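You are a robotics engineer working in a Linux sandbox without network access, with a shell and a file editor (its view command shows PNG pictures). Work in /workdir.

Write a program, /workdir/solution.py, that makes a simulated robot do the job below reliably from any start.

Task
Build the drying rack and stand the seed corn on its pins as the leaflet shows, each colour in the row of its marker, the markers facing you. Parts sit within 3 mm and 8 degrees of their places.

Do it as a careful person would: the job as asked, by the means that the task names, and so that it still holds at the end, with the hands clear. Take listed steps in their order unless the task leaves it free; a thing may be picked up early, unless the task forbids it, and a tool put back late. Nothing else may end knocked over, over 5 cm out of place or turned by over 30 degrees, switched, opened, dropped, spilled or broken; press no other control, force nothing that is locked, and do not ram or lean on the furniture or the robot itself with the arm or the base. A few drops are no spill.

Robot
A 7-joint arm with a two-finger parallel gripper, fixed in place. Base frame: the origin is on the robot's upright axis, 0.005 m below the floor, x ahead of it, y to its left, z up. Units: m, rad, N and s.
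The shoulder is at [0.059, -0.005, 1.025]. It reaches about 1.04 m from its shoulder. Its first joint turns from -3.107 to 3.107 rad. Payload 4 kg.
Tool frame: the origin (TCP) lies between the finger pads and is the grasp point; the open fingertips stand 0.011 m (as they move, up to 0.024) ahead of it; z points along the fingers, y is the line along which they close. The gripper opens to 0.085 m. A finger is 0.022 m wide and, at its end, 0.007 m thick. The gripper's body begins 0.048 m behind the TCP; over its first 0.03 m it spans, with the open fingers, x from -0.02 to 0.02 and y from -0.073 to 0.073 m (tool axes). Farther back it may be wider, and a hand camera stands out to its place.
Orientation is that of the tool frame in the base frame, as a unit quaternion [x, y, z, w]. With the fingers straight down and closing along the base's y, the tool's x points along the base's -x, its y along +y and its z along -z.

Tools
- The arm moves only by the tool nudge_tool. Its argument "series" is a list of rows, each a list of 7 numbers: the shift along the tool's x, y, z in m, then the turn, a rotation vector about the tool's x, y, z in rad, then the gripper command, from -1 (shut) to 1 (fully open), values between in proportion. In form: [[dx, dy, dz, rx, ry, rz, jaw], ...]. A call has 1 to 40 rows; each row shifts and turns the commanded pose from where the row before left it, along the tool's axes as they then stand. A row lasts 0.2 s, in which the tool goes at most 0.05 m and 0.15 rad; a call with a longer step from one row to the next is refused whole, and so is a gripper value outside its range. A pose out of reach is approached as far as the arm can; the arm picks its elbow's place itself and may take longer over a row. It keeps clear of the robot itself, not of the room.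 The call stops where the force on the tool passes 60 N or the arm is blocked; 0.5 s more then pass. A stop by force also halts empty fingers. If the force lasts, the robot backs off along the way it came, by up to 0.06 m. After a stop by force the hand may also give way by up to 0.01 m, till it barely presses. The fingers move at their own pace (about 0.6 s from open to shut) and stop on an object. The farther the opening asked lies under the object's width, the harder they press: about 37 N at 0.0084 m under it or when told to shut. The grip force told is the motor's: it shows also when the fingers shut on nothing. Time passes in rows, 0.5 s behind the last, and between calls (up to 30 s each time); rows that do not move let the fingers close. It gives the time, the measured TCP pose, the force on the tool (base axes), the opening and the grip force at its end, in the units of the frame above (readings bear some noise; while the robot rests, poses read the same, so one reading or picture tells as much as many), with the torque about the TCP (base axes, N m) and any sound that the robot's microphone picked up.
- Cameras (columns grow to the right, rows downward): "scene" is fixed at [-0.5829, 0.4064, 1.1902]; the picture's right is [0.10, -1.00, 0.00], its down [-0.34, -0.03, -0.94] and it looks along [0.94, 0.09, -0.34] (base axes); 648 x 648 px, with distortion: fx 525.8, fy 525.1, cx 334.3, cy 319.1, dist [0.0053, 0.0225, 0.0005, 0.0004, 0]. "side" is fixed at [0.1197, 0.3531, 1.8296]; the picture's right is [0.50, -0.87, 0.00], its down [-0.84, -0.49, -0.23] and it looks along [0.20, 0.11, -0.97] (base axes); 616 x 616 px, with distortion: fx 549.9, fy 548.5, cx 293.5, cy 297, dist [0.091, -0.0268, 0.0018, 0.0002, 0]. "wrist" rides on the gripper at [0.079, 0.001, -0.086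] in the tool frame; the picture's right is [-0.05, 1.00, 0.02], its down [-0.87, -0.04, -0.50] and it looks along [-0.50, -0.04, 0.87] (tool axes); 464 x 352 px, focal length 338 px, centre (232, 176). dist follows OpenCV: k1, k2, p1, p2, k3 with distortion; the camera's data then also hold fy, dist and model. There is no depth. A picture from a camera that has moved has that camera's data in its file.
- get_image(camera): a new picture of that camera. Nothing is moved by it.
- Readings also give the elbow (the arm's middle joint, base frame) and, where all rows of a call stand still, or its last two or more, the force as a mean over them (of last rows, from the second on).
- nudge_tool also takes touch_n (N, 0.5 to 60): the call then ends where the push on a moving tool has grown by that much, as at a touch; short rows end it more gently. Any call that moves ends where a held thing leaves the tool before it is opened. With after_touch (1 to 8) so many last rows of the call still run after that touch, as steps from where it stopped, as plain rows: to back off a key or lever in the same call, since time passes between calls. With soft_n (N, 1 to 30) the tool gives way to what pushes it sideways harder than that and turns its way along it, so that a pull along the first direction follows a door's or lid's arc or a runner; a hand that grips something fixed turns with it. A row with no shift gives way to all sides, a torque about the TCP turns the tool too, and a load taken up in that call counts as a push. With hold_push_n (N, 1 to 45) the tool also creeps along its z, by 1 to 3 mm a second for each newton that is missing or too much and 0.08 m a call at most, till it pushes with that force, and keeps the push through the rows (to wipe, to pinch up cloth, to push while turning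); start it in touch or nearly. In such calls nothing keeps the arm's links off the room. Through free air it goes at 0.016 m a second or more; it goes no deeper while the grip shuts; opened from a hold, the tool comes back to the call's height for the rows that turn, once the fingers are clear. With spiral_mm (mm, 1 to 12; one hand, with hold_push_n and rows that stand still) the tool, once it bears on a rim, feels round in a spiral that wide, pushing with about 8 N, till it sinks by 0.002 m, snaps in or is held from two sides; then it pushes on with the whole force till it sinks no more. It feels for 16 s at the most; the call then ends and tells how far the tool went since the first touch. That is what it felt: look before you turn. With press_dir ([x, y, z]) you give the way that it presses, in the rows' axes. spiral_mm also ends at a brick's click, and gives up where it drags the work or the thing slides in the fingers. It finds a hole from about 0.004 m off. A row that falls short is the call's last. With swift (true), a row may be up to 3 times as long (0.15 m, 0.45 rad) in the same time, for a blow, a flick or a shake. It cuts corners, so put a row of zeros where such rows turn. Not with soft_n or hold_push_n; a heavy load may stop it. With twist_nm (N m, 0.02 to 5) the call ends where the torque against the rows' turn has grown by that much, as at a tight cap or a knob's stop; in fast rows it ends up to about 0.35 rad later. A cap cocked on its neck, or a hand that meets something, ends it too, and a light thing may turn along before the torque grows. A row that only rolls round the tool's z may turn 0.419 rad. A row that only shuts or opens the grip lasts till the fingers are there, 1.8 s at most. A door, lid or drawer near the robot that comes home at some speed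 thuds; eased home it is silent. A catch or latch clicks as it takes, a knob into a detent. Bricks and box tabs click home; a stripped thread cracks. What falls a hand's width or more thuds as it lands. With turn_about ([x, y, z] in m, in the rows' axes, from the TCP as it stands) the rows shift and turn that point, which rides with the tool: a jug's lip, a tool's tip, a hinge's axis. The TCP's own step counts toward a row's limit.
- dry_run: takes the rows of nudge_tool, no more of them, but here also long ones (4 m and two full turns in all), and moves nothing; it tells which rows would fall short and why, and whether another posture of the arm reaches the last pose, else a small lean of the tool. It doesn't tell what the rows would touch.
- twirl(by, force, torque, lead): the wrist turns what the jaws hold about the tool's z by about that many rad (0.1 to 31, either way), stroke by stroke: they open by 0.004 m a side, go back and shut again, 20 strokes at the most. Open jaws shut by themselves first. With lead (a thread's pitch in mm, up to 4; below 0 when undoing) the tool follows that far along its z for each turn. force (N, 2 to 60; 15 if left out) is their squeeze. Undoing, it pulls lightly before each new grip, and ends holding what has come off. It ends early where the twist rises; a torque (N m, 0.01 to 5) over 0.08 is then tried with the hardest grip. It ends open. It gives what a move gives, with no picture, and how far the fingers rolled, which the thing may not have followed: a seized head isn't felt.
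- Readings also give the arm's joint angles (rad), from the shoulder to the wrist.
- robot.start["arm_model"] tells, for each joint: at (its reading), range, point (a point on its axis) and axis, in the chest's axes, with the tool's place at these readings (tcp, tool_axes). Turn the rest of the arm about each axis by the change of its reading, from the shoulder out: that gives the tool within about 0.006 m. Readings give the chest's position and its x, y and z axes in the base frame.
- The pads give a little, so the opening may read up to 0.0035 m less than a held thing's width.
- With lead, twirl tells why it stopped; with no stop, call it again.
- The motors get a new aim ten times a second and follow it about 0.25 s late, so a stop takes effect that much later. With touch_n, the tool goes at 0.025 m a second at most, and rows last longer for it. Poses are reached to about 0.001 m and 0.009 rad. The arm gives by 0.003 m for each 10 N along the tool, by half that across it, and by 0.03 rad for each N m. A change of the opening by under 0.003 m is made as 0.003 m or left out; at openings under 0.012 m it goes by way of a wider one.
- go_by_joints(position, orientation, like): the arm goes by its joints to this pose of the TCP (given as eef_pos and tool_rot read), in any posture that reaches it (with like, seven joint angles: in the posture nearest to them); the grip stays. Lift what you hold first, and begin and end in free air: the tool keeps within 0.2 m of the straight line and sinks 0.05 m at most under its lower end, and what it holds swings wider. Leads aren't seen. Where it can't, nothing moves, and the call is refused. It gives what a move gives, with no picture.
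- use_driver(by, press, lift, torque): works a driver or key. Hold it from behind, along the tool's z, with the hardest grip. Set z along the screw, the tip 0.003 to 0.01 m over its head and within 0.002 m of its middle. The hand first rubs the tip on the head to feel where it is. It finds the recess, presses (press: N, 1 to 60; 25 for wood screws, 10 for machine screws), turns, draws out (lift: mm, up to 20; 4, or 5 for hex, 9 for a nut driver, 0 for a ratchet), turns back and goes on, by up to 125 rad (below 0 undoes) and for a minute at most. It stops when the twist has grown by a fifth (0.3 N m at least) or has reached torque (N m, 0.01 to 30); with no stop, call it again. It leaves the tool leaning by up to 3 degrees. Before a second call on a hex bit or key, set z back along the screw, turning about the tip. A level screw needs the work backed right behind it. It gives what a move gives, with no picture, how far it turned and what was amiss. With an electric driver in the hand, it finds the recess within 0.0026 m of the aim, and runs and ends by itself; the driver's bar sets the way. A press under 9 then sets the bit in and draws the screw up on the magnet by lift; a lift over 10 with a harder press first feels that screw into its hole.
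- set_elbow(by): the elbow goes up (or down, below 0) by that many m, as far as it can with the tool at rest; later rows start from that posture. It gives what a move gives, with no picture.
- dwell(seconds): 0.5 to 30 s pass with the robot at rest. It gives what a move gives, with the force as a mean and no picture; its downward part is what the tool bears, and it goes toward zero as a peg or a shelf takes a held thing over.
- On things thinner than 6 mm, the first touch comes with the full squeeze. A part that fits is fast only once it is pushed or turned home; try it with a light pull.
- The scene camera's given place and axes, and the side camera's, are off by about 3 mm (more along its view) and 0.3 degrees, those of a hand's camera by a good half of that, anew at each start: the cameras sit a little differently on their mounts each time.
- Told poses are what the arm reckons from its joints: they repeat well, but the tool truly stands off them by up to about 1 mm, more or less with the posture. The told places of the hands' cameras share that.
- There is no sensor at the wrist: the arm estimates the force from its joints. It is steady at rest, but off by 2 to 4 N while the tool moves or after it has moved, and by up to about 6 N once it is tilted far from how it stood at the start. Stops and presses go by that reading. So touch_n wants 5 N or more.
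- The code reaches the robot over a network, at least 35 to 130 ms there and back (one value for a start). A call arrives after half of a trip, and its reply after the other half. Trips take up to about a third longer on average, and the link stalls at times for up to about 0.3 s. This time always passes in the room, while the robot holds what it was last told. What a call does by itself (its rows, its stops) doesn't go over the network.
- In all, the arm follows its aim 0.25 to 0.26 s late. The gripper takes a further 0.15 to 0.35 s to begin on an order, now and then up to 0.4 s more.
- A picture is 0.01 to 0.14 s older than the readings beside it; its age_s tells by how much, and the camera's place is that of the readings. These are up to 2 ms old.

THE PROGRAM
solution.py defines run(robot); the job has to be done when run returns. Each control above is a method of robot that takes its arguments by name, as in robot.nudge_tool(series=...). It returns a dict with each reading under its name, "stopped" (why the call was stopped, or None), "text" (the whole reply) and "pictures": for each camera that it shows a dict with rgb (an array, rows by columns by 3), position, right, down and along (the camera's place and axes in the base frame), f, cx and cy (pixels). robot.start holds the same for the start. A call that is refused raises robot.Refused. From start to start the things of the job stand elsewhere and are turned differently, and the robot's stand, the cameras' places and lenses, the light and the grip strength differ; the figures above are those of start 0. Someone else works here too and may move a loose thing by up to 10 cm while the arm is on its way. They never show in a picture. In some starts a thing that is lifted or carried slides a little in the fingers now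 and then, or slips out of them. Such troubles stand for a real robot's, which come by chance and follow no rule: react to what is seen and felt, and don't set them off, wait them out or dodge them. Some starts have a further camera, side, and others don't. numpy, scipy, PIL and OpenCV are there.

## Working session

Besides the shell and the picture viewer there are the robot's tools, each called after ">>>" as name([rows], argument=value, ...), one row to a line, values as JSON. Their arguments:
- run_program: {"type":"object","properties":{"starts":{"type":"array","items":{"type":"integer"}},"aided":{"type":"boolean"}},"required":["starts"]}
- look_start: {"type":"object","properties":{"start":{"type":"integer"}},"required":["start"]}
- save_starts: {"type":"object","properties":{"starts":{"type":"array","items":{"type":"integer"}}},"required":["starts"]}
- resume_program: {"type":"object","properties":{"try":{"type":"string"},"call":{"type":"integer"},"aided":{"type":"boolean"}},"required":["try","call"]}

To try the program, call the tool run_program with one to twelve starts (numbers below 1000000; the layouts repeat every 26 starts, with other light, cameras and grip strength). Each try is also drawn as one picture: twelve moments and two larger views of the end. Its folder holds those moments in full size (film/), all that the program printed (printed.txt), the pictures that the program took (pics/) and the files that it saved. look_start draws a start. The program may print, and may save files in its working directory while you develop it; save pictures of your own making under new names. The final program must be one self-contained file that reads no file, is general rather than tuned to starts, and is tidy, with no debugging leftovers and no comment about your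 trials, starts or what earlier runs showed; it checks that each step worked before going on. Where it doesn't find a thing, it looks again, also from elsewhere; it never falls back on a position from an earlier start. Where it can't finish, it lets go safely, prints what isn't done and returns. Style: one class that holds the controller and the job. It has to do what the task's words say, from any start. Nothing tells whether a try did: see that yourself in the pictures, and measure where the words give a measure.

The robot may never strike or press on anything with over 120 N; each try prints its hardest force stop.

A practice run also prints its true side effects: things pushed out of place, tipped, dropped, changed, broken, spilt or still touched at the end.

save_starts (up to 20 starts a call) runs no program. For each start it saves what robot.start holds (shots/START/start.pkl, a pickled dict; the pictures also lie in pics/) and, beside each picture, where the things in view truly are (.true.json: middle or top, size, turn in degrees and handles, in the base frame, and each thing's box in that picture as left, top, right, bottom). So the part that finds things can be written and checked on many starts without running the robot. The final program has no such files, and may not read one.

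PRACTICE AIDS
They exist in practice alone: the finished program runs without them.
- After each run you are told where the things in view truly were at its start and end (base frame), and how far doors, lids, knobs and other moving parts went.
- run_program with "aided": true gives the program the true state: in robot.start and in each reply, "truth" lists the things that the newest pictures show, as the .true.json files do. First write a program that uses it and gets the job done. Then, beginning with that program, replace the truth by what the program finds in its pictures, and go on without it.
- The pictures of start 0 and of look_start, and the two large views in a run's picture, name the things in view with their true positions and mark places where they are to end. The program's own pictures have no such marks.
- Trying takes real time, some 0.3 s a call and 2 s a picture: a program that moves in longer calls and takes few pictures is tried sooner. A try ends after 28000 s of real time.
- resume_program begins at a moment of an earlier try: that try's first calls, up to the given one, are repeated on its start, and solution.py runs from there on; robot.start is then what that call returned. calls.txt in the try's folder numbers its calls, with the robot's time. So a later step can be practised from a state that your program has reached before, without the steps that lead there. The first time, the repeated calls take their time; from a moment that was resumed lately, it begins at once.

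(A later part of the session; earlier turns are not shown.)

View /workdir/v/a.png

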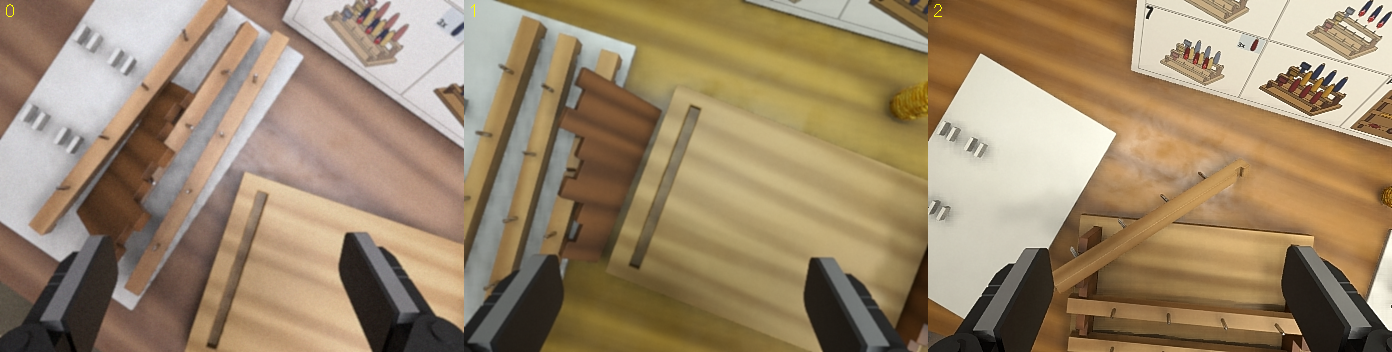

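```bash
cd /workdir && wc -l src/*.py && cat src/00_head.py src/10_motion.py
```

```text
  209 src/00_head.py
  178 src/10_motion.py
  133 src/20_shapes.py
  213 src/30_fit.py
  155 src/40_find.py
  238 src/50_scene.py
  184 src/60_plan.py
  374 src/70_job.py
 1684 total
"""Builds the seed corn rack and stands the markers and the ears on its pins.

Poses are 4 x 4 matrices in the base frame. A part's own frame has its origin in the middle
of its foot, z up and x along its length (on a stepped side: toward the high end).
"""
from contextlib import suppress
from itertools import chain, islice, permutations, product, repeat
from types import SimpleNamespace

import cv2
import numpy as np
from scipy import ndimage
from scipy.spatial.transform import Rotation

X, Y, Z = np.eye(3)
MM = 0.001
DEG = np.pi / 180
FINGERS_DOWN = np.diag([1.0, -1.0, -1.0])
HALF_TURN = np.diag([-1.0, -1.0, 1.0, 1.0])
# Hue, its leeway and least depth of the colours, in the plane of log(red / green) and log(green / blue).
COLOURS = {"red": (2, 36, 0.33), "yellow": (72, 26, 0.38), "blue": (-100, 50, 0.15)}

# The kit's design in mm. Its true size is this times a factor that is measured on the base.
BASE_HALF, BASE_TOP = (160, 100), 18
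SLOT_X, SLOT_HALF, SLOT_FLOOR = 135, (5.5, 85.5), 8
SIDE_HALF = (85, 5)
STEP_ENDS, STEP_TOPS = (-85, -29, 29, 85), (40, 64, 88)
NOTCH_X, NOTCH_HALF, NOTCH_DEPTH = (-58, 0, 58), 9.5, 8
RAIL_HALF, RAIL_TOP, LAP_HALF, LAP_DEPTH = (152, 9), 18, 5.5, 6
PIN_X, PIN_RADIUS, PIN_TOP = (-96, -32, 32, 96), 2, 40
EAR_PROFILE = ((0, 11), (3, 13.4), (9, 15), (20, 15.8), (40, 15.3), (58, 14.3), (74, 12.8), (88, 10.2), (95, 3.8))
STEM_RADIUS, STEM_TOP, PLATE_HALF, PLATE_TOP = 8.7, 26, (20.5, 3.5), 50.5
# Turns in degrees: about its x, in which a thing rests on level ground or on a peg; about its z, that leave it alike.
RESTS = {"base": (0,), "leaflet": (0,), "side": (0, 90, -90), "rail": (0, 90), "marker": (0, 101), "ear": (0, 92.5)}
PROPPED = {"marker": (114,), "ear": (81,)}
SYMMETRY = {"base": 180, "leaflet": 360, "side": 360, "rail": 180, "marker": 180, "ear": 15}
# Where a part that has fallen on other things is looked for: turns about x and about y, and heights in mm.
TUMBLES = {"side": ((-110, -90, -70, -45, 45, 70, 90, 110), (-12, 0, 12), (5, 25)),
           "rail": ((0, 45, 90, 115), (-8, 0, 8), (5, 25, 45, 70)),
           "marker": ((0, 35, 70, 101, 135, 170), (-50, 0, 50), (5, 20, 40, 60, 80)),
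           "ear": ((10, 30, 50, 70, 92, 112, 135, 160), (0,), (5, 20, 35, 50, 65, 80))}

# The leaflet is an A3 sheet on a slanted stand. Places on it are in mm from its lower left corner.
SHEET, SHEET_SLANT = (420, 300), 60 * DEG
PLAN_VIEW = ((289, 12), (400, 12), (400, 80), (289, 80))
STEP_ICONS = ([(266, 172)], [(401, 172)], [(132, 85)])
PICTURED_ROWS = ([(195, 46), (211, 42), (227, 38)], [(202, 62), (218, 58), (234, 54)], [(209, 76), (224, 73), (240, 69)])
MAT_HEIGHT = 8 * MM
KIT = ([("ear", colour, 3) for colour in COLOURS] + [("side", "wood", 2), ("rail", "wood", 3)]
       + [("marker", colour, 1) for colour in COLOURS])
USUAL_SCALE = 0.96
SURE, VERY_SURE = 0.5, 0.72
TABLE_HEIGHTS = np.arange(0.66, 0.83, 0.016)
WORK_AREA = (0.7, 0.4)
FACING = 20 * DEG
# Farther to the left than this, the bent arm comes near the robot's own mast.
LEFTMOST = 92 * DEG

# Where the pads take a part: x, z and the part's width there in mm, the axis they close along, and a cost.
GRIP_PLACES = {"side": ((5, 40, 10, "y", 0), (42, 58, 10, "y", 0.25), (60, 58, 10, "y", 0.5), (13, 32, 64, "z", 1)),
               "rail": ((0, 12, 18, "y", 0), (-64, 12, 18, "y", 0.8), (64, 12, 18, "y", 0.8), (0, 31, 68, "x", 3)),
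               "marker": ((0, 39, 7, "y", 0), (0, 43, 7, "y", 0.2), (0, 37, 42, "x", 0.8)),
               "ear": ((0, 44, 31, "y", 0), (0, 55, 30, "y", 0.3), (0, 66, 29, "y", 0.8))}
GRIP_DEPTH = 9 * MM
PITCHES = np.array([0, *(s * a for a in (10, 20, 30, 40, 50, 60, 75, 90, 105, 120, 135) for s in (1, -1))]) * DEG
YAWS = np.arange(0, 360, 30) * DEG
MOST_LEAN = 56 * DEG
FINGER_PLAY = 6 * MM
ENTRY_DEPTH = {"side": 10, "rail": 14, "marker": 22, "ear": 22}
HOVER = {"side": 0.04, "rail": 0.07, "marker": 0.025, "ear": 0.025}
EASING = {"side": 6 * MM, "rail": 2.5 * MM}
MOST_TRIES = 20


def turn(vector):
    return Rotation.from_rotvec(vector).as_matrix()


def turn_of(matrix):
    return Rotation.from_matrix(matrix[:3, :3]).as_rotvec()


def pose(position=(0, 0, 0), axes=np.eye(3)):
    matrix = np.eye(4)
    matrix[:3, :3], matrix[:3, 3] = axes, position
    return matrix


def inverse(matrix):
    return pose(-matrix[:3, :3].T @ matrix[:3, 3], matrix[:3, :3].T)


def shifted(matrix, by):
    return pose(by) @ matrix


def carry(matrix, points):
    return points @ matrix[:3, :3].T + matrix[:3, 3]


def norm(vectors):
    return np.linalg.norm(vectors, axis=-1)


def unit(vectors):
    return vectors / np.maximum(norm(vectors), 1e-12)[..., None]


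def heading(angle):
    return np.array([np.cos(angle), np.sin(angle), 0.0])


def bearing(vector):
    return np.arctan2(vector[1], vector[0])


def wrap(angle, period=2 * np.pi):
    return (angle + period / 2) % period - period / 2


def swing_to(direction, start=Z):
    """The shortest turn that takes one direction to another, as a rotation vector."""
    axis = np.cross(start, direction)
    return unit(axis) * np.arctan2(norm(axis), start @ direction)


def tool_axes(yaw, swing=(0, 0, 0)):
    """Fingers down with the camera on the side given by yaw, then swung."""
    return turn(swing) @ turn(yaw * Z) @ FINGERS_DOWN


def level_axes(tool):
    """Upright axes whose y lies along the line on which the fingers close."""
    return turn((bearing(tool[:3, 1]) - np.pi / 2) * Z)


def yaw_and_swing(tool):
    swing = swing_to(tool[:3, 2], -Z)
    return bearing(turn(-swing) @ tool[:3, 0]), swing


def corners(boxes):
    """The corners of boxes, each given by its lowest and its highest corner."""
    return boxes[..., list(product((0, 1), repeat=3)), [0, 1, 2]].reshape(-1, 3)


def ring(points):
    """The segments of a closed polygon."""
    points = np.asarray(points, float)
    return list(zip(points, np.roll(points, -1, 0)))


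def prism(face, depth):
    """The edges of a polygon drawn out along a vector."""
    face = np.asarray(face, float)
    return ring(face) + ring(face + depth) + list(zip(face, face + depth))


def rectangle(x, half, z):
    return [(x + i * half[0], j * half[1], z) for i, j in ((-1, -1), (1, -1), (1, 1), (-1, 1))]


def lengths(segments):
    return norm(segments[:, 1] - segments[:, 0])


def spread(segments, counts):
    """About so many evenly spaced points on each segment, and the segments' directions there."""
    ends = np.cumsum(counts)
    marks = np.arange(0.5, np.sum(counts) - 1e-6)
    index = np.searchsorted(ends, marks)
    run = segments[index, 1] - segments[index, 0]
    return segments[index, 1] - ((ends[index] - marks) / counts[index])[:, None] * run, unit(run)


def soft(value, width):
    """A smooth step from 0 to 1 where the value passes zero."""
    return 0.5 + 0.5 * np.tanh(value / width)


def box_distance(points, boxes):
    """Signed distance of each point to the nearest of some axis-parallel boxes."""
    out = np.abs(points[..., None, :] - boxes.mean(1)) - (boxes[:, 1] - boxes[:, 0]) / 2
    return (norm(np.maximum(out, 0)) + np.minimum(out.max(-1), 0)).min(-1)


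def hidden(points, eye, boxes):
    """Which points have one of the boxes between them and the eye."""
    ray = unit(eye - points)
    ray = np.where(np.abs(ray) < 1e-9, 1e-9, ray)[:, None]
    low, high = (boxes[:, 0] - points[:, None]) / ray, (boxes[:, 1] - points[:, None]) / ray
    enter, leave = np.minimum(low, high).max(-1), np.maximum(low, high).min(-1)
    return (leave - np.maximum(enter, 0) > 0.2 * MM).any(-1)


def sample(image, pixels, outside=0.0):
    """Bilinear samples of an image at an array of (column, row)."""
    flat = np.clip(pixels.reshape(-1, 2), -9, 9999).astype(np.float32)
    count = len(flat)
    flat = np.pad(flat, ((0, 1024 - count % 1024), (0, 0))).reshape(-1, 1024, 2)
    values = cv2.remap(image, flat, None, cv2.INTER_LINEAR, borderValue=(outside,) * 4)
    return values.reshape(-1, *image.shape[2:])[:count].reshape(pixels.shape[:-1] + image.shape[2:])


def finger_tip(opening):
    """How far the fingertips stand ahead of the TCP."""
    return np.sqrt(0.05715 ** 2 - (opening / 2 - 0.0049) ** 2) + 0.0105 * opening - 0.0335


class RackBuilder:
    """Controller and job: finds the kit with the hand camera and puts it together.

    A step that goes wrong raises RuntimeError; the job then lets go, looks again and retries it."""

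    def __init__(self, robot):
        self.robot = robot
        start, model = robot.start, robot.start["arm_model"]
        joints = np.array(model["point"])
        self.shoulder = np.array(start["chest position"]) + (*joints[0, :2], joints[1, 2])
        self.upper_arm, self.forearm = norm(joints[3] - joints[1]), norm(joints[5] - joints[3])
        self.hand_length = norm(model["tcp"] - joints[5])
        self.parts, self.seats, self.failed_grasps, self.unsure = [], [], [], []
        self.base = self.leaflet = self.held = self.hold = self.floor = None
        self.note(start)
        self.jaw, self.scans = 1.0, 0
        self.white = np.full(3, 200.0)
        self.uncalibrate()
        self.mount = inverse(self.tool) @ self.look().told

    # ------------------------------------------------------------------ the arm

    def note(self, reading):
        self.tool = pose(reading["eef_pos"], Rotation.from_quat(reading["tool_rot"]).as_matrix())
        self.opening = reading["gripper_width"]
        self.joints = np.array(reading["joint angles"], float)
        if self.held:
            self.held.pose = self.tool @ inverse(self.hold)

    def posture(self, tool):
        """The joint angles that reach a tool pose with the elbow up, and the reach to spare."""
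        wrist = tool[:3, 3] - self.hand_length * tool[:3, 2] - self.shoulder
        a, b, c = self.upper_arm, self.forearm, norm(wrist)
        elbow = np.arccos(np.clip((c * c - a * a - b * b) / (2 * a * b), -1, 1))
        lift = np.arccos(wrist[2] / c) - np.arctan2(b * np.sin(elbow), a + b * np.cos(elbow))
        hand = turn(-(lift + elbow) * Y) @ turn(-bearing(wrist) * Z) @ tool[:3, :3]
        bend = np.arccos(np.clip(hand[2, 2], -1, 1))
        twist = bearing(hand[:, 2])
        roll = np.arctan2(hand[0, 1] - hand[1, 0], -hand[0, 0] - hand[1, 1])
        return np.array([bearing(wrist), lift, 0, elbow, -twist, bend, twist - roll]), a + b - c

    def strain(self, tool):
        """How near a tool pose is to the arm's limits: 0 is easy, 1 and more is out of reach."""
        (_, lift, _, elbow, twist, bend, roll), spare = self.posture(tool)
        return max(0, (0.06 - spare) / 0.045, (-0.1 - lift) / 0.25, (elbow - 2.15) / 0.25, (bend - 1.75) / 0.24,
                   (0.45 - bend) / 0.3, (abs(twist) - 1.4) / 0.6, (max(abs(roll), abs(twist + roll)) - 2.0) / 1.2)

    def eased(self, tool):
        """A tool pose, drawn toward the robot if it is out of reach."""
        for _ in range(25):
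            if self.posture(tool)[1] > 0.02:
                break
            tool = shifted(tool, -0.01 * heading(self.azimuth(tool[:3, 3])))
        return tool

    def azimuth(self, point):
        return bearing(point - self.shoulder)

    def spot(self, azimuth, reach, height):
        """A point on an arc round the shoulder, kept away from the mast."""
        return np.append((self.shoulder + reach * heading(min(azimuth, LEFTMOST)))[:2], height)

    def line(self, start, goal, step=0.04):
        """Poses along a move, which curves round the shoulder. A large roll goes the way that
        the last joint has room for."""
        (yaw0, swing0), (yaw1, swing1) = yaw_and_swing(start), yaw_and_swing(goal)
        roll = wrap(yaw1 - yaw0)
        if abs(roll) > 20 * DEG or norm((goal - start)[:2, 3]) > 0.1:
            first, last = self.posture(start)[0], self.posture(goal)[0]
            wound = self.joints[4] + self.joints[6]
            wound += wrap(first[4] + first[6] - wound)
            wanted = last[4] + last[6] - wound + wrap(last[0] - first[0])
            roll = wanted + wrap(roll - wanted)
        arc = wrap(self.azimuth(goal[:3, 3]) - self.azimuth(start[:3, 3]))
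        arm0, arm1 = start[:3, 3] - self.shoulder, turn(-arc * Z) @ (goal[:3, 3] - self.shoulder)
        length = norm(arm1 - arm0) + abs(arc) * max(norm(arm0), norm(arm1))
        count = int(np.ceil(max(1, length / step, (norm(swing1 - swing0) + abs(roll)) / 0.13)))
        return [pose(self.shoulder + turn(t * arc * Z) @ (arm0 + t * (arm1 - arm0)),
                     tool_axes(yaw0 + t * roll, swing0 + t * (swing1 - swing0)))
                for t in np.arange(1, count + 1) / count]

    def follow(self, poses, **options):
        """Moves through poses. False if the move was stopped or fell short."""
        steps = [inverse(a) @ b for a, b in zip([self.tool] + poses, poses)]
        rows = [[float(v) for v in (*step[:3, 3], *turn_of(step), self.jaw)] for step in steps]
        for first in range(0, len(rows), 40):
            reading = self.robot.nudge_tool(series=rows[first:first + 40], **options)
            self.note(reading)
            if reading["stopped"] or "out of reach" in reading["text"]:
                return False
        return True

    def move(self, goal, step=0.04, **options):
        return self.follow(self.line(self.tool, goal, step), **options)

    def rise(self, by, step=0.02):
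        return self.move(shifted(self.tool, by * Z), step)

    def grip(self, opening):
        jaw = float(np.clip(opening / 0.0425 - 1, -1, 1))
        if jaw != self.jaw:
            self.jaw = jaw
            self.follow([self.tool] * 2)

    def route(self, goal):
        """Poses up and across, at the lowest height that is clear of everything, to above a goal."""
        for level in max(self.tool[2, 3], goal[2, 3]) + np.arange(0, 0.3, 0.03):
            up, over = (self.eased(shifted(end, (level - end[2, 3]) * Z)) for end in (self.tool, goal))
            across = self.line(up, over)
            if all(self.clearance(tool, self.opening, self.held, self.hold) > 0.02 for tool in across):
                break
        return self.line(self.tool, up) + [up] + across

    def travel(self, goal, opening=None):
        """Goes to a goal from above. The fingers take the opening before the way down."""
        for _ in range(2):
            if self.follow(self.route(goal)):
                if opening:
                    self.grip(opening)
                if np.allclose(goal[:3, 3], self.tool[:3, 3], atol=3 * MM) or self.move(goal, 0.03):
                    self.check_hold()
                    return
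            self.check_hold()
            self.unwind()
        raise RuntimeError("the arm did not get to its goal")

    def unwind(self):
        """Takes the hand high up and brings the arm back to its usual posture, elbow up."""
        level = max(self.tool[2, 3], self.table + 0.36)
        self.move(self.eased(shifted(self.tool, (level - self.tool[2, 3]) * Z)))
        azimuth = min(self.azimuth(self.tool[:3, 3]), LEFTMOST - 0.2)
        home = pose(self.spot(azimuth, 0.5, level), tool_axes(azimuth))
        try:
            self.note(self.robot.go_by_joints(position=home[:3, 3].tolist(), like=self.posture(home)[0].tolist(),
                                              orientation=Rotation.from_matrix(home[:3, :3]).as_quat().tolist()))
        except self.robot.Refused:
            with suppress(self.robot.Refused):
                self.note(self.robot.set_elbow(by=0.3))
            self.move(home)

    def check_hold(self):
        if self.held and self.opening < 0.6 * self.held.width:
            part, self.held, self.hold = self.held, None, None
            carried = (part.pose - part.origin)[:3, 3] * (1, 1, 0)
            part.pose = part.origin if norm(carried) < 0.02 else shifted(part.pose, (self.table - part.pose[2, 3]) * Z)
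            self.unsure.append(self.middle(part))
            raise RuntimeError(f"the {self.name(part)} slipped out of the fingers")

    def look(self):
        picture = self.robot.get_image(camera="wrist")["pictures"]["wrist"]
        return self.make_view(picture, self.tool, self.opening)

    def viewpoint(self, target, distance, yaw, slant=0.0):
        """The tool pose from which the camera looks at a target, slanted from straight down toward yaw."""
        along, right = np.sin(slant) * heading(yaw) - np.cos(slant) * Z, heading(yaw - np.pi / 2)
        camera = pose(target - distance * along, np.column_stack([right, np.cross(along, right), along]))
        tool = camera @ inverse(self.mount)
        return pose(tool[:3, 3], turn(turn_of(tool)))

    def look_at(self, target, distance, slant=0.0, aside=0.0):
        """A view of a target with the fingers out of the way, as near the wanted slant as the arm likes."""
        if abs(self.joints[2]) > 0.9 or abs(self.joints[4] - self.posture(self.tool)[0][4]) > 1.5:
            self.unwind()
        yaw = self.azimuth(target)
        target = target + aside * heading(yaw + np.pi / 2)
        choices = {change: self.viewpoint(target, distance, yaw, slant + change) for change in np.arange(-0.6, 0.7, 0.15)}
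        change = min(choices, key=lambda c: abs(c) + self.strain(choices[c]) + (self.clearance(choices[c], 0.085) < 0.02))
        return self.look_from(choices[change])

    def look_from(self, tool):
        """A view with open fingers from a tool pose, or from as near to it as the arm gets."""
        with suppress(RuntimeError):
            self.travel(tool, 0.085)
        view = self.look()
        if self.floor:
            self.note_bare_ground(view)
        return view
```

```bash
cd /workdir && cat src/20_shapes.py src/30_fit.py
```

```text
    # ------------------------------------------------------------------ shapes

    def set_scale(self, scale):
        """Makes the parts' shapes: sharp edges, turned bodies, solid boxes and surface points."""
        self.scale, self.mm = scale, scale * MM
        (bx, by), (sx, sy), (rx, ry), (px, py) = BASE_HALF, SLOT_HALF, RAIL_HALF, PLATE_HALF
        length, thick = SIDE_HALF

        base_edges = prism(rectangle(0, BASE_HALF, 0), BASE_TOP * Z)
        for x in (-SLOT_X, SLOT_X):
            base_edges += prism(rectangle(x, SLOT_HALF, SLOT_FLOOR), (BASE_TOP - SLOT_FLOOR) * Z)
        strips = ((-bx, -SLOT_X - sx), (-SLOT_X + sx, SLOT_X - sx), (SLOT_X + sx, bx))
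        base_boxes = [((a, -by, 0), (b, by, BASE_TOP)) for a, b in strips]
        base_boxes += [((-bx, a, 0), (bx, b, BASE_TOP)) for a, b in ((-by, -sy), (sy, by))]
        base_boxes += [((-bx, -by, 0), (bx, by, SLOT_FLOOR))]

        columns = []
        for start, end, top, notch in zip(STEP_ENDS, STEP_ENDS[1:], STEP_TOPS, NOTCH_X):
            a, b = notch - NOTCH_HALF, notch + NOTCH_HALF
            columns += [(start, a, top), (a, b, top - NOTCH_DEPTH), (b, end, top)]
        profile = [(-length, 0)] + [(x, top) for a, b, top in columns for x in (a, b)] + [(length, 0)]
        side_edges = prism([(x, -thick, z) for x, z in profile], 2 * thick * Y)
        side_boxes = [((a, -thick, 0), (b, thick, top)) for a, b, top in columns]

        ends = (-rx, -SLOT_X - LAP_HALF, -SLOT_X + LAP_HALF, SLOT_X - LAP_HALF, SLOT_X + LAP_HALF, rx)
        pieces = list(zip(ends, ends[1:], (0, LAP_DEPTH, 0, LAP_DEPTH, 0)))
        profile = [(-rx, RAIL_TOP)] + [(x, z) for a, b, z in pieces for x in (a, b)] + [(rx, RAIL_TOP)]
        rail_edges = prism([(x, -ry, z) for x, z in profile], 2 * ry * Y)
        rail_boxes = [((a, -ry, z), (b, ry, RAIL_TOP)) for a, b, z in pieces]
        pins = [(x, ((RAIL_TOP, PIN_RADIUS), (PIN_TOP - 3, PIN_RADIUS), (PIN_TOP, 0.6))) for x in PIN_X]

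        plate_edges = prism(rectangle(0, PLATE_HALF, STEM_TOP), (PLATE_TOP - STEM_TOP) * Z)
        plate_boxes = [((-px, -py, STEM_TOP), (px, py, PLATE_TOP))]
        stem = [(0, ((0, STEM_RADIUS), (STEM_TOP, STEM_RADIUS)))]

        wide, high = SHEET
        sheet = ring(self.on_sheet([(0, 0), (wide, 0), SHEET, (0, high)])) + ring(self.on_sheet(PLAN_VIEW))
        margin = self.on_sheet(list(product((12, wide - 12), (15, 150, 285))) + [(140, 15), (280, 15), (300, 285)])
        stand = [((x, y - 8, 0), (-x, 190, z)) for x, y, z in self.on_sheet([(0, v) for v in range(20, 301, 20)])]

        self.shapes = {
            "base": self.shape(base_edges, base_boxes, [], rectangle(0, (100, 70), BASE_TOP)),
            "side": self.shape(side_edges, side_boxes, [], [(x, 0, z - 12) for x, z in zip(NOTCH_X, STEP_TOPS)]),
            "rail": self.shape(rail_edges, rail_boxes, pins, [(x, 0, RAIL_TOP) for x in (-145, -60, 0, 60, 145)]),
            "marker": self.shape(plate_edges, plate_boxes, stem, [(0, 0, 12), *product((-15, 0, 15), [0], (33, 46))]),
            "ear": self.shape([], [], [(0, EAR_PROFILE)],
                              rectangle(0, (7, 7), 16) + rectangle(0, (7, 7), 48) + [(0, 0, 32), (0, 0, 72)]),
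            "leaflet": self.shape(sheet, stand, [], margin, MM)}

    def shape(self, edges, boxes, turned, core, size=None):
        size = size or self.mm
        circle = np.array([heading(a) for a in np.arange(0, 360, 15) * DEG])
        bodies = [np.array([(x, 0, z) + r * circle for z, r in profile]) * size for x, profile in turned]
        edges, boxes = np.reshape(edges, (-1, 2, 3)) * size, np.reshape(boxes, (-1, 2, 3)) * size
        ribs = [np.stack([body[:-1, ::2], body[1:, ::2]], 2).reshape(-1, 2, 3) for body in bodies]
        lines = np.concatenate([edges] + ribs)
        skin = np.vstack([*lines, spread(lines, lengths(lines) / (7 * MM))[0]])
        skin = skin[np.unique(np.round(skin / (4 * MM)), axis=0, return_index=True)[1]]
        hulls = np.reshape([(body.min((0, 1)), body.max((0, 1))) for body in bodies], (-1, 2, 3))
        solids = np.concatenate([boxes, hulls])
        middle = (solids.min((0, 1)) + solids.max((0, 1))) / 2
        return SimpleNamespace(edges=edges, boxes=boxes, bodies=bodies, solids=solids, skin=skin,
                               core=np.array(core) * size, middle=middle, radius=norm(skin - middle).max())

    @staticmethod
    def on_sheet(places):
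        """Places on the leaflet's sheet in the leaflet's own frame, in mm."""
        across, up = np.transpose(places)
        return np.column_stack([across - SHEET[0] / 2, up * np.cos(SHEET_SLANT), 4 + up * np.sin(SHEET_SLANT)])

    @staticmethod
    def hand_boxes(opening):
        """Boxes round the fingers and their links, then the palm, body, plug, camera and wrist."""
        tip, half = finger_tip(opening), opening / 2
        finger = np.array([((-0.011, half, tip - 0.038), (0.011, half + 0.0075, tip)),
                           ((-0.008, half, tip - 0.014), (0.008, half + 0.011, tip - 0.006)),
                           ((-0.008, half, tip - 0.040), (0.008, half + 0.015, tip - 0.014)),
                           ((-0.0195, half + 0.001, tip - 0.056), (0.0195, half + 0.019, tip - 0.036)),
                           ((-0.014, half, tip - 0.066), (0.014, half + 0.033, tip - 0.042)),
                           ((-0.020, min(half, 0.02), -0.080), (0.020, 0.055 + 0.43 * half, tip - 0.056))])
        other = finger.copy()
        other[:, :, 1] = -finger[:, ::-1, 1]
        rest = [((-0.020, -0.040, -0.080), (0.020, 0.040, -0.048)),
                ((-0.040, -0.052, -0.150), (0.040, 0.052, -0.080)),
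                ((-0.057, -0.020, -0.125), (-0.030, 0.020, -0.079)),
                ((0.030, -0.018, -0.125), (0.102, 0.018, -0.078)),
                ((-0.048, -0.050, -0.360), (0.085, 0.050, -0.130))]
        return np.concatenate([finger, other, rest])

    @staticmethod
    def new_part(kind, place, colour="wood"):
        return SimpleNamespace(kind=kind, colour=colour, pose=place, seat=None, doubted=False)

    @staticmethod
    def name(thing):
        return f"{thing.colour} {thing.kind}" if thing.colour in COLOURS else thing.kind

    def middle(self, part):
        return carry(part.pose, self.shapes[part.kind].middle)

    def skin(self, part):
        return carry(part.pose, self.shapes[part.kind].skin)

    def core(self, part):
        return carry(part.pose, self.shapes[part.kind].core)

    def resting(self, kind, axes, height):
        """The pose of a thing, turned to some axes, that rests at a height with its middle over the origin."""
        shape = self.shapes[kind]
        return pose((*-(axes @ shape.middle)[:2], height - (shape.skin @ axes[2]).min()), axes)

    @staticmethod
    def nearest_rest(part):
        """The least turn after which a part could rest on level ground."""
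        across = unit(part.pose[2, :3] * (part.kind == "ear", 1, 0))
        ups = [np.cos(rest * DEG) * Z + abs(np.sin(rest * DEG)) * across for rest in RESTS[part.kind]]
        return turn(min((swing_to(Z, part.pose[:3, :3] @ up) for up in ups), key=norm))

    def distance(self, part, points):
        """Signed distances of points from a part."""
        shape, own = self.shapes[part.kind], carry(inverse(part.pose), points)
        if part.kind != "ear":
            return box_distance(own, shape.solids)
        heights, radii = np.transpose(EAR_PROFILE) * self.mm
        out = np.stack([norm(own[..., :2]) - np.interp(own[..., 2], heights, radii),
                        abs(own[..., 2] - heights[-1] / 2) - heights[-1] / 2], -1)
        return norm(np.maximum(out, 0)) + np.minimum(out.max(-1), 0)

    def neighbours(self, part, gap):
        reach = self.shapes[part.kind].radius + gap
        return [other for other in self.parts if other is not part
                and norm(self.middle(other) - self.middle(part)) < reach + self.shapes[other.kind].radius]

    # ------------------------------------------------------------------ pictures and fitting

    def make_view(self, picture, tool, opening):
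        told = pose(picture["position"], np.column_stack([picture[k] for k in ("right", "down", "along")]))
        rgb = cv2.GaussianBlur(np.asarray(picture["rgb"], np.float32), (0, 0), 0.6)
        view = SimpleNamespace(rgb=rgb, told=told, tool=tool, opening=opening, f=picture["f"],
                               centre=np.array([picture["cx"], picture["cy"]]) - 0.5, maps={})
        view.free = np.ones(rgb.shape[:2], np.float32)
        for box in self.hand_boxes(opening)[:-5]:
            pixels = self.project(view, carry(tool, corners(box + [[-3 * MM], [3 * MM]])))
            cv2.fillConvexPoly(view.free, cv2.convexHull(pixels.round().astype(np.int32)), 0.0)
        return view

    def camera(self, view):
        return view.told @ self.camera_fix

    def project(self, view, points):
        local = carry(inverse(self.camera(view)), points)
        return local[..., :2] / np.maximum(local[..., 2:], 0.01) * view.f + view.centre

    def outline(self, part, view, others):
        """Points and directions on those edges of a part that the view can show."""
        shape, eye = self.shapes[part.kind], self.camera(view)[:3, 3]
        own_eye = carry(inverse(part.pose), eye)
        segments = [shape.edges]
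        for body in shape.bodies:
            body = body.reshape(-1, 3)
            pixels = self.project(view, carry(part.pose, body)).astype(np.float32)
            segments.append(np.array(ring(body[cv2.convexHull(pixels, returnPoints=False)[:, 0]])))
        segments = np.concatenate(segments)
        pixels = np.minimum(lengths(self.project(view, carry(part.pose, segments))), 1500)
        points, along = spread(segments, np.minimum(pixels, np.sqrt(30 * pixels)) / 3)
        keep = ~hidden(points, own_eye, shape.boxes) | (part.kind == "leaflet")
        points, along = carry(part.pose, points[keep]), along[keep] @ part.pose[:3, :3].T
        keep = self.in_the_open(points, eye, others)
        return points[keep], along[keep]

    def in_the_open(self, points, eye, parts):
        """Which points none of the parts hides from the eye."""
        seen = np.ones(len(points), bool)
        for part in parts:
            into = inverse(part.pose)
            seen &= ~hidden(carry(into, points + MM * Z), carry(into, eye), self.shapes[part.kind].solids)
        return seen

    def cross_cuts(self, view, points, along, reach, masked=True):
        """Short cuts through the picture across edge points: their pixels, and the pixels that
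        each point moves along its cut for a metre of shift."""
        pixels = self.project(view, points)
        tangent = unit(self.project(view, points + 1e-4 * along) - pixels)
        normal = tangent[:, ::-1] * (1, -1)
        free = view.free if masked else np.ones_like(view.free)
        keep = sample(free, pixels[:, None] + np.array([-3, 0, 3])[:, None] * normal[:, None]).min(1) > 0.99
        points, pixels, tangent, normal = points[keep], pixels[keep], tangent[keep], normal[keep]
        moved = self.project(view, points[:, None] + 1e-5 * np.eye(3)) - pixels[:, None]
        cuts = pixels[:, None] + np.arange(-reach, reach + 0.1, 0.5)[:, None] * normal[:, None]
        valid = ndimage.minimum_filter1d(sample(free, cuts), 7, axis=1) > 0.99
        return SimpleNamespace(points=points, cuts=cuts, tangent=tangent, normal=normal, pixels=pixels,
                               valid=valid, gain=(moved * normal[:, None]).sum(-1) / 1e-5)

    @staticmethod
    def edge_strength(view, cut, straight=True):
        """How much each place on the cuts looks like an edge, from 0 to 1."""
        strips = [np.sqrt(sample(view.rgb, cut.cuts + k * cut.tangent[:, None]) + 12) for k in (-1.5, 0, 1.5)]
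        across = norm(np.gradient(sum(strips) / 3, 0.5, axis=1)) ** 2
        along = norm(strips[2] - strips[0]) ** 2 / 3 * straight
        return across / (across + along + 0.4 ** 2) * cut.valid

    def maps(self, view):
        """For each pixel, from 0 to 1: edges (as a doubled angle), how busy it is, and its tints."""
        if not view.maps:
            root = np.sqrt(view.rgb + 12)
            slope = (cv2.Sobel(root, -1, 1, 0) - 1j * cv2.Sobel(root, -1, 0, 1)) / 8
            power = (np.abs(slope) ** 2).sum(-1)
            edges = ndimage.gaussian_filter((slope ** 2).sum(-1) / (power + 0.3 ** 2), 0.8)
            busy = cv2.GaussianBlur(power ** 2 / (power ** 2 + 0.25 ** 4), (0, 0), 1.0)
            red, green, blue = np.log((view.rgb + 8) / (self.white + 8)).astype(np.float32).transpose(2, 0, 1)
            hue, depth = np.arctan2(green - blue, red - green) / DEG, np.hypot(green - blue, red - green)
            white = soft(0.15 - depth, 0.04) * soft(green + 0.65, 0.15)
            view.maps = {"edges": edges, "busy": busy, "white": white, "wood": 1 - white,
                         "smooth": (power < 0.55 ** 2).astype(np.float32)}
            for colour, (own_hue, leeway, least_depth) in COLOURS.items():
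                view.maps[colour] = soft(leeway - abs(wrap(hue - own_hue, 360)), 6) * soft(depth / least_depth - 1, 0.25)
        return view.maps

    @staticmethod
    def solve_edges(jacobian, strength, sigma, start=None, widest=3.0, offset=0.0):
        """The change of the unknowns that lays the edge points on the picture's edges.

        Each point is drawn softly to the peaks on its cut, through a narrowing window. Gives the
        change and each point's support."""
        half = strength.shape[1] // 2
        left, mid, right = strength[:, :-2], strength[:, 1:-1], strength[:, 2:]
        peaks = mid * ((mid > left) & (mid >= right) & (left > 0) & (right > 0))
        places = (np.arange(1 - half, half) + (right - left) / np.maximum(4 * mid - 2 * left - 2 * right, 1e-9)) / 2
        best = np.argsort(-peaks, axis=1)[:, :5]
        peaks, places = np.take_along_axis(peaks, best, 1), np.take_along_axis(places, best, 1)
        places = np.where(peaks > 0, places, 0)
        change = np.zeros(len(sigma)) if start is None else start / sigma
        scaled = jacobian * sigma
        for window in [*np.geomspace(widest, 0.7, 6), 0.7, 0.7]:
            pull = peaks ** 2 * np.exp(-0.5 * ((places - (scaled @ change)[:, None]) / window) ** 2)
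            total = pull.sum(1)
            weight = total / (total + 0.05)
            aim = (pull * places).sum(1) / np.maximum(total, 1e-12)
            normal = (scaled.T * weight) @ scaled + np.eye(len(sigma))
            change = np.linalg.solve(normal, (scaled.T * weight) @ aim - offset / sigma)
        return change * sigma, weight

    @staticmethod
    def search_edges(jacobian, strength, sigma, firm):
        """A wide search, at random and then along each unknown, for the change that meets the most edges."""
        random, count = np.random.default_rng(0), len(sigma)
        some = random.permutation(len(strength))[:350]
        jacobian, strength = jacobian[some] * sigma, ndimage.gaussian_filter1d(strength[some], 1.5, axis=1)
        strength[:, [0, -1]] = 0
        half, rows = strength.shape[1] // 2, np.arange(len(some))
        steps = [width * random.normal(size=(1500, count)) for width in (1.2, 0.5, 0.25, 0.1, 0.05)]
        steps.insert(4, np.kron(np.linspace(-4, 4, 250)[:, None], np.eye(count)))
        best = np.zeros((1, count))
        for step in steps:
            tries = np.vstack([best, best[random.integers(len(best), size=len(step))] + step])
            places = np.clip(np.rint(2 * tries @ jacobian.T).astype(int) + half, 0, 2 * half)
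            score = strength[rows, places].mean(1) - 0.003 * firm * (tries ** 2).sum(1)
            best = tries[np.argsort(-score)[:20]]
        return best[0] * sigma

    def evidence(self, part, view, others, reach):
        """The cuts across a part's outline in a view, with their edge strengths."""
        points, along = self.outline(part, view, others)
        if len(points) < 4:
            return None
        cut = self.cross_cuts(view, points, along, reach)
        if len(cut.points) < 4:
            return None
        cut.strength = self.edge_strength(view, cut, straight=part.kind != "ear")
        if part.colour in COLOURS:
            maps = self.maps(view)
            band = np.linspace(2, 3 + 2.5 * MM * np.median(norm(cut.gain)), 4)
            inside, outside = (cut.cuts + (way * band)[:, None, None, None] * cut.normal[:, None] for way in (-1, 1))
            tint_in, tint_out = sample(maps[part.colour], inside), sample(maps[part.colour], outside)
            if part.kind == "ear":
                kernels_beyond = (tint_out * sample(maps["busy"], outside)).mean(0)
                cut.strength *= (0.25 + 0.75 * tint_in.mean(0)) * (1 - 0.9 * kernels_beyond)
            else:
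                cut.strength *= 0.15 + 0.85 * np.maximum(tint_in[0], tint_out[0])
        return cut

    def fit(self, group, views, shift, tilt, axes=np.eye(3), pivot=None, firm=1):
        """Moves a group of parts as one till their edges lie on those in the views.

        shift (mm) and tilt (degrees) tell how far it may be off, along and about the given axes,
        firm how much that weighs against the views. Gives the share of the outline that the views bear out."""
        sigma = np.concatenate([np.broadcast_to(shift, 3) * MM, np.broadcast_to(tilt, 3) * DEG])
        pivot = self.middle(group[0]) if pivot is None else pivot
        levers = norm(np.cross((self.skin(group[0]) - pivot)[:, None], axes.T)).max(0)
        zoom = max(view.f / norm(self.camera(view)[:3, 3] - pivot) for view in views)
        wide = int(np.clip(2.5 * zoom * np.hypot(sigma[:3].max(), (sigma[3:] * levers).max()), 5, 45))
        others = [self.neighbours(part, 0.08) for part in group]
        total, support = np.zeros(6), 0.0
        for stage, reach in enumerate((wide, 5, 4)):
            cuts = [self.evidence(part, view, near, reach) for part, near in zip(group, others) for view in views]
            cuts = [cut for cut in cuts if cut]
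            if not cuts:
                return 0.0
            jacobian = np.vstack([np.hstack([c.gain @ axes, np.cross(c.points - pivot, c.gain) @ axes]) for c in cuts])
            strength = np.vstack([c.strength for c in cuts])
            start = self.search_edges(jacobian, strength, sigma, firm) if stage == 0 else None
            change, weight = self.solve_edges(jacobian, strength, sigma / firm, start, 1.5, total)
            total, support = total + change, weight.mean()
            move = pose(pivot + axes @ change[:3], turn(axes @ change[3:])) @ pose(-pivot)
            for part in group:
                part.pose = move @ part.pose
            pivot = carry(move, pivot)
        return support

    def finger_evidence(self, view, reach):
        tip, segments = finger_tip(view.opening), []
        for side in (-1, 1):
            inner, outer = side * view.opening / 2, side * (view.opening / 2 + 0.0072)
            path = [(-0.0106, inner, tip - 0.03), (-0.0106, inner, tip), (0.0091, inner, tip),
                    (0.0091, outer, tip), (0.0091, outer, tip - 0.008)]
            segments += list(zip(path, path[1:]))
        segments = np.array([[0.9, 0.1], [0.1, 0.9]]) @ np.array(segments)
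        cut = self.cross_cuts(view, *spread(carry(view.tool, segments), lengths(segments) / (2 * MM)), reach, masked=False)
        cut.strength = self.edge_strength(view, cut)
        return cut

    def calibrate(self, base, views):
        """Finds the base's pose, the kit's size and the camera's true seat on the hand together,
        from the edges of the base and of the fingers. Each view may stand a little off as well."""
        sigma = np.array([0.01] * 3 + [1e-5, 1e-5, 0.03, 0.02] + [0.003] * 3 + [0.004] * 3 + [0.0003] * 3 * len(views))
        for reach, widest in ((12, 6), (6, 2), (4, 1.2), (4, 1)):
            blocks, strengths = [], []
            for number, view in enumerate(views):
                camera = self.camera(view)
                on_base = self.evidence(base, view, self.neighbours(base, 0.05), reach)
                for cut in filter(None, (on_base, self.finger_evidence(view, reach))):
                    block = np.zeros((len(cut.points), len(sigma)))
                    block[:, 7:10] = -cut.gain @ camera[:3, :3]
                    block[:, 10:13] = -np.cross(cut.points - camera[:3, 3], cut.gain) @ camera[:3, :3]
                    if cut is on_base:
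                        arm = cut.points - base.pose[:3, 3]
                        block[:, :7] = np.column_stack([cut.gain, np.cross(arm, cut.gain), (arm * cut.gain).sum(1)])
                        block[:, 13 + 3 * number:16 + 3 * number] = cut.gain
                    blocks.append(block)
                    strengths.append(cut.strength)
            change, weight = self.solve_edges(np.vstack(blocks), np.vstack(strengths), sigma, widest=widest)
            base.pose = pose(base.pose[:3, 3] + change[:3], turn(change[3:6]) @ base.pose[:3, :3])
            self.set_scale(self.scale * (1 + change[6]))
            self.camera_fix = self.camera_fix @ pose(change[7:10], turn(change[10:13]))
        return weight.mean()
```

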